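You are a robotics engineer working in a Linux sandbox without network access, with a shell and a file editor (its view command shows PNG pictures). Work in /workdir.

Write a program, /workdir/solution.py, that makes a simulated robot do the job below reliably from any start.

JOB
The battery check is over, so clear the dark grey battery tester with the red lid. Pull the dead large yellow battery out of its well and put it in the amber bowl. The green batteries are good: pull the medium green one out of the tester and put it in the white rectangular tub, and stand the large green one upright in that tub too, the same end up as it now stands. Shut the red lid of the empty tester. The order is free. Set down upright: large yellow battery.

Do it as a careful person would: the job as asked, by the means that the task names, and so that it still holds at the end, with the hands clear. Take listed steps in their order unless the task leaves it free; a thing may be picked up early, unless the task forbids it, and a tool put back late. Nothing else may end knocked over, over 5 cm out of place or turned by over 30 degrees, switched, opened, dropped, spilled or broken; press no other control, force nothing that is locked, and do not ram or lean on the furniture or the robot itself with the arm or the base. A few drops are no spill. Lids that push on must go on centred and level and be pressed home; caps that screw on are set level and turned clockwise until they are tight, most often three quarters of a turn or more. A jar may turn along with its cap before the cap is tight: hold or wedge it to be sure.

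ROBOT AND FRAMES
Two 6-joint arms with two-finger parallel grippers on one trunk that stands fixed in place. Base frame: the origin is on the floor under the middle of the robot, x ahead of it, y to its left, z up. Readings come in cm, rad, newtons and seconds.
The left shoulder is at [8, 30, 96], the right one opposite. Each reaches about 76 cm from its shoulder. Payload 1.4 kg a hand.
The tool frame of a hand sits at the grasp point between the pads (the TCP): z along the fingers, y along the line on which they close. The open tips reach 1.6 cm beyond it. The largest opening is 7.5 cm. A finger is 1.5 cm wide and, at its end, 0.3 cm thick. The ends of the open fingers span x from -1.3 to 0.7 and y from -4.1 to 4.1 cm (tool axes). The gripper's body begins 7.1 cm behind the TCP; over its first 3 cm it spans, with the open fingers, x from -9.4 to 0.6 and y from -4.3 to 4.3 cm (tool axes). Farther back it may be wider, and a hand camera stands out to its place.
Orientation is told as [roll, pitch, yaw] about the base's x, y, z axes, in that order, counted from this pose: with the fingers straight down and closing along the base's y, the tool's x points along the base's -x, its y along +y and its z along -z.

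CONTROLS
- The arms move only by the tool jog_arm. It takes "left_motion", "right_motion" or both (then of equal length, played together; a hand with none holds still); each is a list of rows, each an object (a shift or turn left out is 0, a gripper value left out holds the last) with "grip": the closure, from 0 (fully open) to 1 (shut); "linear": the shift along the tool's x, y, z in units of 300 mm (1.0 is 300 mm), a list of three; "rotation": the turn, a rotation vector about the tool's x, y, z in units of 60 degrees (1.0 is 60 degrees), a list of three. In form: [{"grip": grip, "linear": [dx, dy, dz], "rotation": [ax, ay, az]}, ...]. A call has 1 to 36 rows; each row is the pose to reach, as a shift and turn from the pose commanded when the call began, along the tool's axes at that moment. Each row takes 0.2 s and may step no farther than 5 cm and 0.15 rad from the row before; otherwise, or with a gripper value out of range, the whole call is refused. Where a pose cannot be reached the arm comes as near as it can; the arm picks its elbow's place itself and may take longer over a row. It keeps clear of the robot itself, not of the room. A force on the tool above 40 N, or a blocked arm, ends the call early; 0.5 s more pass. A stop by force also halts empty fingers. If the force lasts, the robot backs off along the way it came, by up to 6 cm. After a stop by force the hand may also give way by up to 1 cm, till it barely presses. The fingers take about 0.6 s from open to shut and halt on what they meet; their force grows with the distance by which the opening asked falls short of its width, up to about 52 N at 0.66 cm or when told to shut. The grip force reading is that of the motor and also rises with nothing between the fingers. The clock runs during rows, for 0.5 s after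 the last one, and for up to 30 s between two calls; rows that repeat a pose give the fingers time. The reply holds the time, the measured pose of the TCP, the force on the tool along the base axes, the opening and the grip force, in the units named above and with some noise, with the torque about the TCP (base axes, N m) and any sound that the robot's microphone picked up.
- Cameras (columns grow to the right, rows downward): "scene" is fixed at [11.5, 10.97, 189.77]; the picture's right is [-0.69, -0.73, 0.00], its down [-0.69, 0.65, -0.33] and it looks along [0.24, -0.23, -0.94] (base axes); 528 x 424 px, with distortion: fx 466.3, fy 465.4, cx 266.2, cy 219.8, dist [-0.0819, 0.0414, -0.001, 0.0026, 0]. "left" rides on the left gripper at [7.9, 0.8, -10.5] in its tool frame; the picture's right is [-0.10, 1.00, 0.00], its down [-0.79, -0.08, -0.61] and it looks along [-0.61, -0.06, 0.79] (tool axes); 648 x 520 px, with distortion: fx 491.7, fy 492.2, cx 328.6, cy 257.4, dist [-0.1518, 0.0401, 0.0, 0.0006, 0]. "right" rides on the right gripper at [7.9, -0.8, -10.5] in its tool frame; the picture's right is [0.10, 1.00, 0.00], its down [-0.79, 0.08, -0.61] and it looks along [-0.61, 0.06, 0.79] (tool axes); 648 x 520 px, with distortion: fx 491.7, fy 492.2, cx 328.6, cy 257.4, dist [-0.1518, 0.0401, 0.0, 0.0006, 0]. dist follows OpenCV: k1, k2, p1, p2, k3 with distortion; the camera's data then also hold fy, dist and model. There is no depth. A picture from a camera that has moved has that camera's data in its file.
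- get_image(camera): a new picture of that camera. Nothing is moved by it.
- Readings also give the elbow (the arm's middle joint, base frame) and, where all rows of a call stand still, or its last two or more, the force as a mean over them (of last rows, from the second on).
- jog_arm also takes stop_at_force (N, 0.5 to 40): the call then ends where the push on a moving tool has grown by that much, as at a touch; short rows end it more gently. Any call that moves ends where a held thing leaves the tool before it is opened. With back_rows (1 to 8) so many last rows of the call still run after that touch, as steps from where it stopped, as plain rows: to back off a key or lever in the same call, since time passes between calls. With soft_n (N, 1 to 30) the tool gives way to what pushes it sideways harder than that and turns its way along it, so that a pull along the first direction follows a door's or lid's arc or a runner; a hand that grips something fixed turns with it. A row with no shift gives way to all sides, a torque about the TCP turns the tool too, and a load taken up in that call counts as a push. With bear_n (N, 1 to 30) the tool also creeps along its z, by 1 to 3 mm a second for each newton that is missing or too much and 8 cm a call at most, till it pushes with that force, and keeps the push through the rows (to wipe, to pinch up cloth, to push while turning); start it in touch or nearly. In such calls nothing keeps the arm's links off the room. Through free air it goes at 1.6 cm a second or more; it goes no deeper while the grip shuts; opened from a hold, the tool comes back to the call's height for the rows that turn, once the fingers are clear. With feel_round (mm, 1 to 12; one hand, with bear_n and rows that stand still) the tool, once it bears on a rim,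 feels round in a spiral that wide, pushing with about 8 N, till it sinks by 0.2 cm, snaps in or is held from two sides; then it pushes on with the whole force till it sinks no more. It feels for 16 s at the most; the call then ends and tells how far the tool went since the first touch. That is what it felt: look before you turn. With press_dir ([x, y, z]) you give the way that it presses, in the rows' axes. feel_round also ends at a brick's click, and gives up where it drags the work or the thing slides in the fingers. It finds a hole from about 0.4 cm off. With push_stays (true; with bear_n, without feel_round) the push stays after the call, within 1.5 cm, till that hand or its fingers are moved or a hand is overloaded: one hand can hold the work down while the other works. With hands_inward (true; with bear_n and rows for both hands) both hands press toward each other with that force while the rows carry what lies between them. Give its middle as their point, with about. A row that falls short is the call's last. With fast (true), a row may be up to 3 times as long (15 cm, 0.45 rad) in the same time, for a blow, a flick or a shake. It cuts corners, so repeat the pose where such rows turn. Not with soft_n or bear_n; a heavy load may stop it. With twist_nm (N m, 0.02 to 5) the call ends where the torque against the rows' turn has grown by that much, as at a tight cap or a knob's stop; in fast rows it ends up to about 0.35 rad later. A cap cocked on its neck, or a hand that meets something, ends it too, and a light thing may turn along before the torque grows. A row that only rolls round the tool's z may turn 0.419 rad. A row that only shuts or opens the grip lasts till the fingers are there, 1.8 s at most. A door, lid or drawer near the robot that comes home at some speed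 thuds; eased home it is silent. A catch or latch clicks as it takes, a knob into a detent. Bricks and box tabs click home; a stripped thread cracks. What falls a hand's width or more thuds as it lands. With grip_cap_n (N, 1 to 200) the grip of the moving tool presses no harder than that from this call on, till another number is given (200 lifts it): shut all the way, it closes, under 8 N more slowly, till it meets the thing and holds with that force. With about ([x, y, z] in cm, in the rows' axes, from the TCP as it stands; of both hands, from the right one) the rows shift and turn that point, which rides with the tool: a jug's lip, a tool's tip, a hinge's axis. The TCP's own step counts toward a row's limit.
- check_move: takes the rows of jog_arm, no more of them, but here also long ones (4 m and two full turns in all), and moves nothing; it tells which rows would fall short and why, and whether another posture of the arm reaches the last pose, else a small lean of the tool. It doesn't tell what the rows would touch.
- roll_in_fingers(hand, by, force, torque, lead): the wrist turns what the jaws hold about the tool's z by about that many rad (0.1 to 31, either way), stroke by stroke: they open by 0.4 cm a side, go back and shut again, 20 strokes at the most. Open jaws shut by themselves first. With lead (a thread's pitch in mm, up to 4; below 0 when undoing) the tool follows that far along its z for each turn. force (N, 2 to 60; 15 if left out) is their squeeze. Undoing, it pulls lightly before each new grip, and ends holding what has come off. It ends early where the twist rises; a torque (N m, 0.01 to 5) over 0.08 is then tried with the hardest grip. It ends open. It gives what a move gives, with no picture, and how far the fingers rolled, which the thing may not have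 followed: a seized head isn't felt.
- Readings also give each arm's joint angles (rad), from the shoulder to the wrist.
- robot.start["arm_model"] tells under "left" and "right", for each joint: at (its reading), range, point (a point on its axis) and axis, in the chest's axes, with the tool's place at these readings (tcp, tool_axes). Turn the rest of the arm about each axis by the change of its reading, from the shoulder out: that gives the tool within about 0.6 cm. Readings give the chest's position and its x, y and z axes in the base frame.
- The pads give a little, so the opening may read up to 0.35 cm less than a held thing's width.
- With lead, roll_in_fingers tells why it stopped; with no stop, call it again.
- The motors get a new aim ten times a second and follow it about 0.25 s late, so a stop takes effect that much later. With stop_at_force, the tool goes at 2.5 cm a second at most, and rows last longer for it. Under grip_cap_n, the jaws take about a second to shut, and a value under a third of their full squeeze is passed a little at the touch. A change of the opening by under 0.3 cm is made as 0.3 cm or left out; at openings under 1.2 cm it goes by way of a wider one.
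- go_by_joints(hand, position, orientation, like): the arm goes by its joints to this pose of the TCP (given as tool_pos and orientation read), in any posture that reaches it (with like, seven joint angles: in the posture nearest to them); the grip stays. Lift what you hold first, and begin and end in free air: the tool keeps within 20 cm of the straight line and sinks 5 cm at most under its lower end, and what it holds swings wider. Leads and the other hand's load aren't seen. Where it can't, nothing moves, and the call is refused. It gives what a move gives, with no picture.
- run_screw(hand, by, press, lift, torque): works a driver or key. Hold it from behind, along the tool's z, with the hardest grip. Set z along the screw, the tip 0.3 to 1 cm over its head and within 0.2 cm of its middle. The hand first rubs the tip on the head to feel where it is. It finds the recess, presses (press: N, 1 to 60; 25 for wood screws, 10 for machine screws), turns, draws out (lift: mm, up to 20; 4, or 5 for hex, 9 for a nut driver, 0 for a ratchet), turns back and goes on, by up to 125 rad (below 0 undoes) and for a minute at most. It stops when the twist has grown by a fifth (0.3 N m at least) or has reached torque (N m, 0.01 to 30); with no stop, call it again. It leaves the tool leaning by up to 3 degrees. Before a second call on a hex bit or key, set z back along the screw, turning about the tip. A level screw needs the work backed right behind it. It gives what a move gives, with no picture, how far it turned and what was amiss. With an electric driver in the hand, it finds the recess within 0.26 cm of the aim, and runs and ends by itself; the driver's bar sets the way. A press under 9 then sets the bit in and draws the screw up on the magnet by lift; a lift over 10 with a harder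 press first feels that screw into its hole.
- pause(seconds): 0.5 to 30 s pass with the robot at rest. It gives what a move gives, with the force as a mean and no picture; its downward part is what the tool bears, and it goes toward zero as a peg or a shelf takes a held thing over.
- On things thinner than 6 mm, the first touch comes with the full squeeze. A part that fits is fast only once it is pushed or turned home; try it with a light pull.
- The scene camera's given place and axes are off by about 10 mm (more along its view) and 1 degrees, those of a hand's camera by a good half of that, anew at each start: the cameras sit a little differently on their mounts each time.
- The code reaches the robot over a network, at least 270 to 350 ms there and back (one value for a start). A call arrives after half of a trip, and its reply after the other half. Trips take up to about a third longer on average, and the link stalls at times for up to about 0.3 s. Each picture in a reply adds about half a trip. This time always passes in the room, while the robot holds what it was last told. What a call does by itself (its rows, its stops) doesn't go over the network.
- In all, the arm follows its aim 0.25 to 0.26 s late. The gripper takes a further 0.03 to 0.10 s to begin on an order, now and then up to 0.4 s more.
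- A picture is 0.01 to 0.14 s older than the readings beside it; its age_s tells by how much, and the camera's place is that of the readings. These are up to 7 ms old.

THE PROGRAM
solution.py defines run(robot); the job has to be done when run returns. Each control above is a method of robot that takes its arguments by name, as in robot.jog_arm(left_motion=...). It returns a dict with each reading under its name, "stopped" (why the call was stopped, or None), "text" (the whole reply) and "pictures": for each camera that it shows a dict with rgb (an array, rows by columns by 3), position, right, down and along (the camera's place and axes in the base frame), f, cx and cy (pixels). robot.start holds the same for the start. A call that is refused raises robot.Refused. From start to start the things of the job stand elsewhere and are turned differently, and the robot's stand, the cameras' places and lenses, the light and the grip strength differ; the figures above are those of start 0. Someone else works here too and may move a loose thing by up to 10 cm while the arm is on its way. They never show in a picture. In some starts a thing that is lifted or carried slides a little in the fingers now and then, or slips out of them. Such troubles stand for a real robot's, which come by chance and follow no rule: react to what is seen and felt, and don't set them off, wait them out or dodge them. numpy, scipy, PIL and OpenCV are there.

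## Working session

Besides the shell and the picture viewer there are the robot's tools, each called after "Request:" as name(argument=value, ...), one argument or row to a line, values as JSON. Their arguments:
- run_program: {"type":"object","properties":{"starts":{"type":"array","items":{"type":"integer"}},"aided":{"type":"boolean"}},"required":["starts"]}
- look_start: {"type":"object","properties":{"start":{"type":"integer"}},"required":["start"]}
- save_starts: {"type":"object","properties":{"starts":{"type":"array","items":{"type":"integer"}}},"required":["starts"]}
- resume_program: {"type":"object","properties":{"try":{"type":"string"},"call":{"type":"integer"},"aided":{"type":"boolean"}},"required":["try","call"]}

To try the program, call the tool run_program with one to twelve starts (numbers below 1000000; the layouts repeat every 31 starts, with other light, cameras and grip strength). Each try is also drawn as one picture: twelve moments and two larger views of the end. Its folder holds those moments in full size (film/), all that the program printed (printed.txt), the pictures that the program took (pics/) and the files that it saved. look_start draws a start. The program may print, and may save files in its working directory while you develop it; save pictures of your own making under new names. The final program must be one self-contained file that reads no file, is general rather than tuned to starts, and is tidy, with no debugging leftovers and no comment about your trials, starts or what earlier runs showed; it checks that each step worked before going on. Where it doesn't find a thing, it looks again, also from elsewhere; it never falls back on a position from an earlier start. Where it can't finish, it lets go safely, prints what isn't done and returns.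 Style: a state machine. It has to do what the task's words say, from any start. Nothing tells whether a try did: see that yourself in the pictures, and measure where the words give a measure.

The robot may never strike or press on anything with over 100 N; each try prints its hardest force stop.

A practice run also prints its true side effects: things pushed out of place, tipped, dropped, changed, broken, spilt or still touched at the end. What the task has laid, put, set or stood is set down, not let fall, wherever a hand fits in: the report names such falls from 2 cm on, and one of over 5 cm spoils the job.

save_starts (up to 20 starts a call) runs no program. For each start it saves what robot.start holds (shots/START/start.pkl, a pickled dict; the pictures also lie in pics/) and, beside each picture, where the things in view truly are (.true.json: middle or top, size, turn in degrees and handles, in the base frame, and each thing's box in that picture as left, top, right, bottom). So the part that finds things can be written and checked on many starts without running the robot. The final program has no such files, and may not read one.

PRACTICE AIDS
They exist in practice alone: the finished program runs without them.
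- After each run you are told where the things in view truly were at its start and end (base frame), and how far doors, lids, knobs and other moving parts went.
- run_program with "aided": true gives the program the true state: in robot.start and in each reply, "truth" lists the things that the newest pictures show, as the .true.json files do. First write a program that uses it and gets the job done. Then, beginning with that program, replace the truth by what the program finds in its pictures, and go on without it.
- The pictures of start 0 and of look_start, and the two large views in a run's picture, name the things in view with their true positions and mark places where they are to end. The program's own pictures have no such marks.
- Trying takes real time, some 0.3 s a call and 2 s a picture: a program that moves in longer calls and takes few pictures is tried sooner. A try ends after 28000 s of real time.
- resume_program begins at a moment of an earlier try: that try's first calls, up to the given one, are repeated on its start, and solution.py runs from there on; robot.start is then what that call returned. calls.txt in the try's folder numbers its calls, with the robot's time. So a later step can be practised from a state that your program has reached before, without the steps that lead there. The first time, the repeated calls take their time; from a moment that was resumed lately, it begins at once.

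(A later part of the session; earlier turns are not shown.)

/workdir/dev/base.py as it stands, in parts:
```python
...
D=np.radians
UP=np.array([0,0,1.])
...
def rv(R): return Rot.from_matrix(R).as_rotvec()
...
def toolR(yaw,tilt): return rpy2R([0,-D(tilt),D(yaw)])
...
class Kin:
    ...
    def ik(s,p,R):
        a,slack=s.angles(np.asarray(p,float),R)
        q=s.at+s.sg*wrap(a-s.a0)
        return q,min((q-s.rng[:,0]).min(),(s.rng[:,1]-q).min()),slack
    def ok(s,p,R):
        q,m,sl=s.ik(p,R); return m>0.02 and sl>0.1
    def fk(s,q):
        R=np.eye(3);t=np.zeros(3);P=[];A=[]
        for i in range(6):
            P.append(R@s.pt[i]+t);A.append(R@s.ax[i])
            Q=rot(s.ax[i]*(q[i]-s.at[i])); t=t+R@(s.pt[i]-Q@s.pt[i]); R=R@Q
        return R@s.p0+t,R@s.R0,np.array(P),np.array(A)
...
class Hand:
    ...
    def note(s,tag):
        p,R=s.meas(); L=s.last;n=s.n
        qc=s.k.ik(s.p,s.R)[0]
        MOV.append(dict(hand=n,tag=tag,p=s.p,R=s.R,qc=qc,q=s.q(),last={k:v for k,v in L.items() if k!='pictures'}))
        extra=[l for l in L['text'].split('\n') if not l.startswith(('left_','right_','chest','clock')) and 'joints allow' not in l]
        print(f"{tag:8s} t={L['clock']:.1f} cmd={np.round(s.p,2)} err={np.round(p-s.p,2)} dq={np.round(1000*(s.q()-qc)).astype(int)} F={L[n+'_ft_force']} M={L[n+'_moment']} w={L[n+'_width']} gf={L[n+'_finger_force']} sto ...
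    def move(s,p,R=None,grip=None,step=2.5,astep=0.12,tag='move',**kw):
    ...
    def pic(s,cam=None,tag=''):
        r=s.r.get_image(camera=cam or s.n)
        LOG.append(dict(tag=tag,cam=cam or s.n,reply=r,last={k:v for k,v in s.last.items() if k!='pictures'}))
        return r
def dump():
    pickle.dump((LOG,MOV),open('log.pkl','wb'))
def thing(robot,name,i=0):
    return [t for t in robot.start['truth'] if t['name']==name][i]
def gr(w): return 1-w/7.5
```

View /workdir/v/a.png

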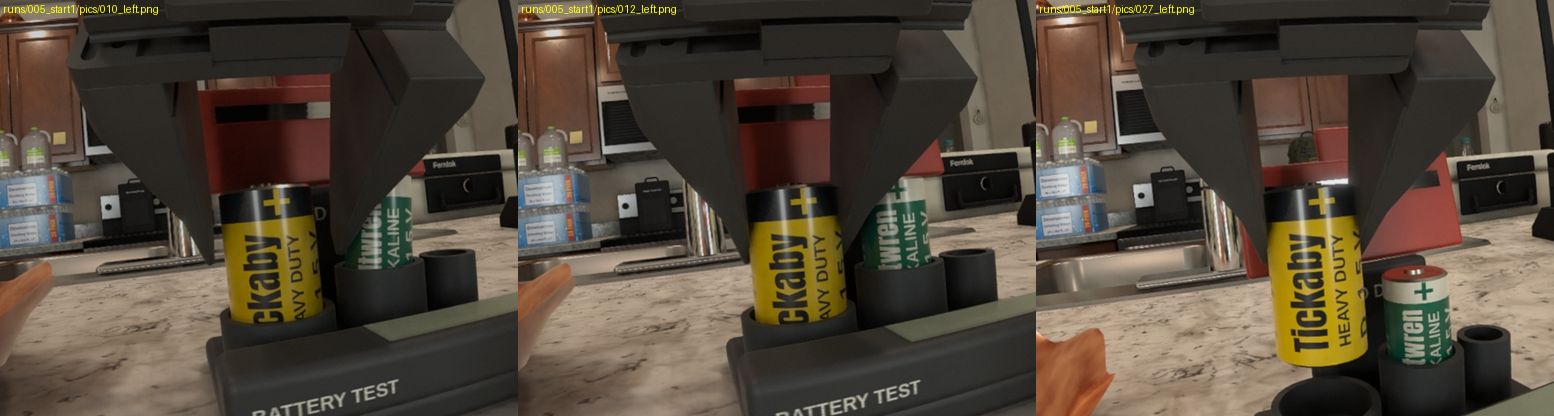

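```bash
cd /workdir; cat > dev/e4.py <<'E'
def jmove(H,p,R,grip=None,tag='jmove'):
    q0=H.k.ik(H.p,H.R)[0]; q1=H.k.ik(p,R)[0]
    assert H.k.ok(p,R),(p,H.k.ik(p,R))
    n=int(min(36,max(2,np.linalg.norm(p-H.p)/2.5,np.abs(q1-q0).max()/0.07,np.linalg.norm(rv(R@H.R.T))/0.08)))
    rows=[]
    for k in range(1,n+1):
        pp,RR=H.k.fk(q0+(q1-q0)*k/n)[:2] if k<n else (p,R)
        rows.append(dict(linear=list(H.R.T@(pp-H.p)/30),rotation=list(rv(H.R.T@RR)/D(60))))
        if grip is not None: rows[-1]['grip']=grip
    H.last=H.r.jog_arm(**{H.n+'_motion':rows}); H.p,H.R=np.array(p,float),R; H.note(tag)
def run(robot):
  try:
    piv=np.array(thing(robot,'battery tester lid')['pivot'])
    G=[np.array(t['centre']) for t in robot.start['truth'] if t['name']=='large battery' and t['centre'][2]<95][0]
    HS=[Hand(robot,'left'),Hand(robot,'right')]
    for H,sg in zip(HS,(1,-1)):
        if H.p[2]<98: H.move([H.p[0],H.p[1],98.5])
        jmove(H,np.array([32,sg*36,112.]),toolR(0,35))
    for H,sg in zip(HS,(1,-1)):
        home=H.p.copy(),H.R.copy()
        tgt=piv+[-14,sg*6,0]; d=tgt-H.k.base; yaw=np.degrees(np.arctan2(d[1],d[0])); a=np.array([np.cos(D(yaw)),np.sin(D(yaw)),0])
        p=tgt-12*a; p[2]=106
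        for tilt in (20,25,30,35,40,45):
            if H.k.ok(p,toolR(yaw,tilt)) and H.k.ok(p+a,toolR(yaw,tilt-3)): break
        jmove(H,p,toolR(yaw,tilt)); H.pic(tag='survey')
        H.move(H.p,grip=gr(4.2)); H.pic(tag='survey')
        H.move(H.p,grip=gr(1.5)); H.pic(tag='survey')
        B=piv+[-3,3.4 if sg>0 else -0.8,-1.6]
        d=B-H.k.base; yaw=np.degrees(np.arctan2(d[1],d[0]))*0.7; a=np.array([np.cos(D(yaw)),np.sin(D(yaw)),0])
        for tilt in (40,45,50,55,60,65):
            if H.k.ok(B+[0,0,3],toolR(yaw,tilt)): break
        R=toolR(yaw,tilt)
        up=max(0,99.8-(B[2]+10.5*np.cos(D(tilt))-7.9*np.sin(D(tilt))))
        jmove(H,B-12*a+[0,0,7],R,grip=0); 
        H.move(B-9*a+[0,0,max(2,up)],R); H.pic(tag='far')
        H.move(B-5.5*a+[0,0,max(1,up)],R,grip=gr(4.2),step=0.7); H.pic(tag='near')
        n=np.cross(UP,a)
        for dv in (UP,UP,-UP,-UP,-a,-a,a,a,n,n,-n,-n,-n,n):
            H.move(H.p+dv*0.8,step=0.27,tag='fric')
        H.pic(tag='near')
        H.move(B-12*a+[0,0,9],R,grip=0)
        d=G-H.k.base; yaw=np.degrees(np.arctan2(d[1],d[0])); a=np.array([np.cos(D(yaw)),np.sin(D(yaw)),0])
        g=G+[0,0,1.8]
        for tilt in (35,40,45,50,55,60):
            if H.k.ok(g+[0,0,5],toolR(yaw,tilt)):
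                jmove(H,g-9*a+[0,0,9],toolR(yaw,tilt)); H.move(g-8*a+[0,0,4]); H.pic(tag='green'); H.move(g-9*a+[0,0,10]); break
        jmove(H,*home)
    HS[0].pic('scene')
  finally: dump()
E
cat dev/base.py dev/e4.py > solution.py
```

```text
(no output)
```

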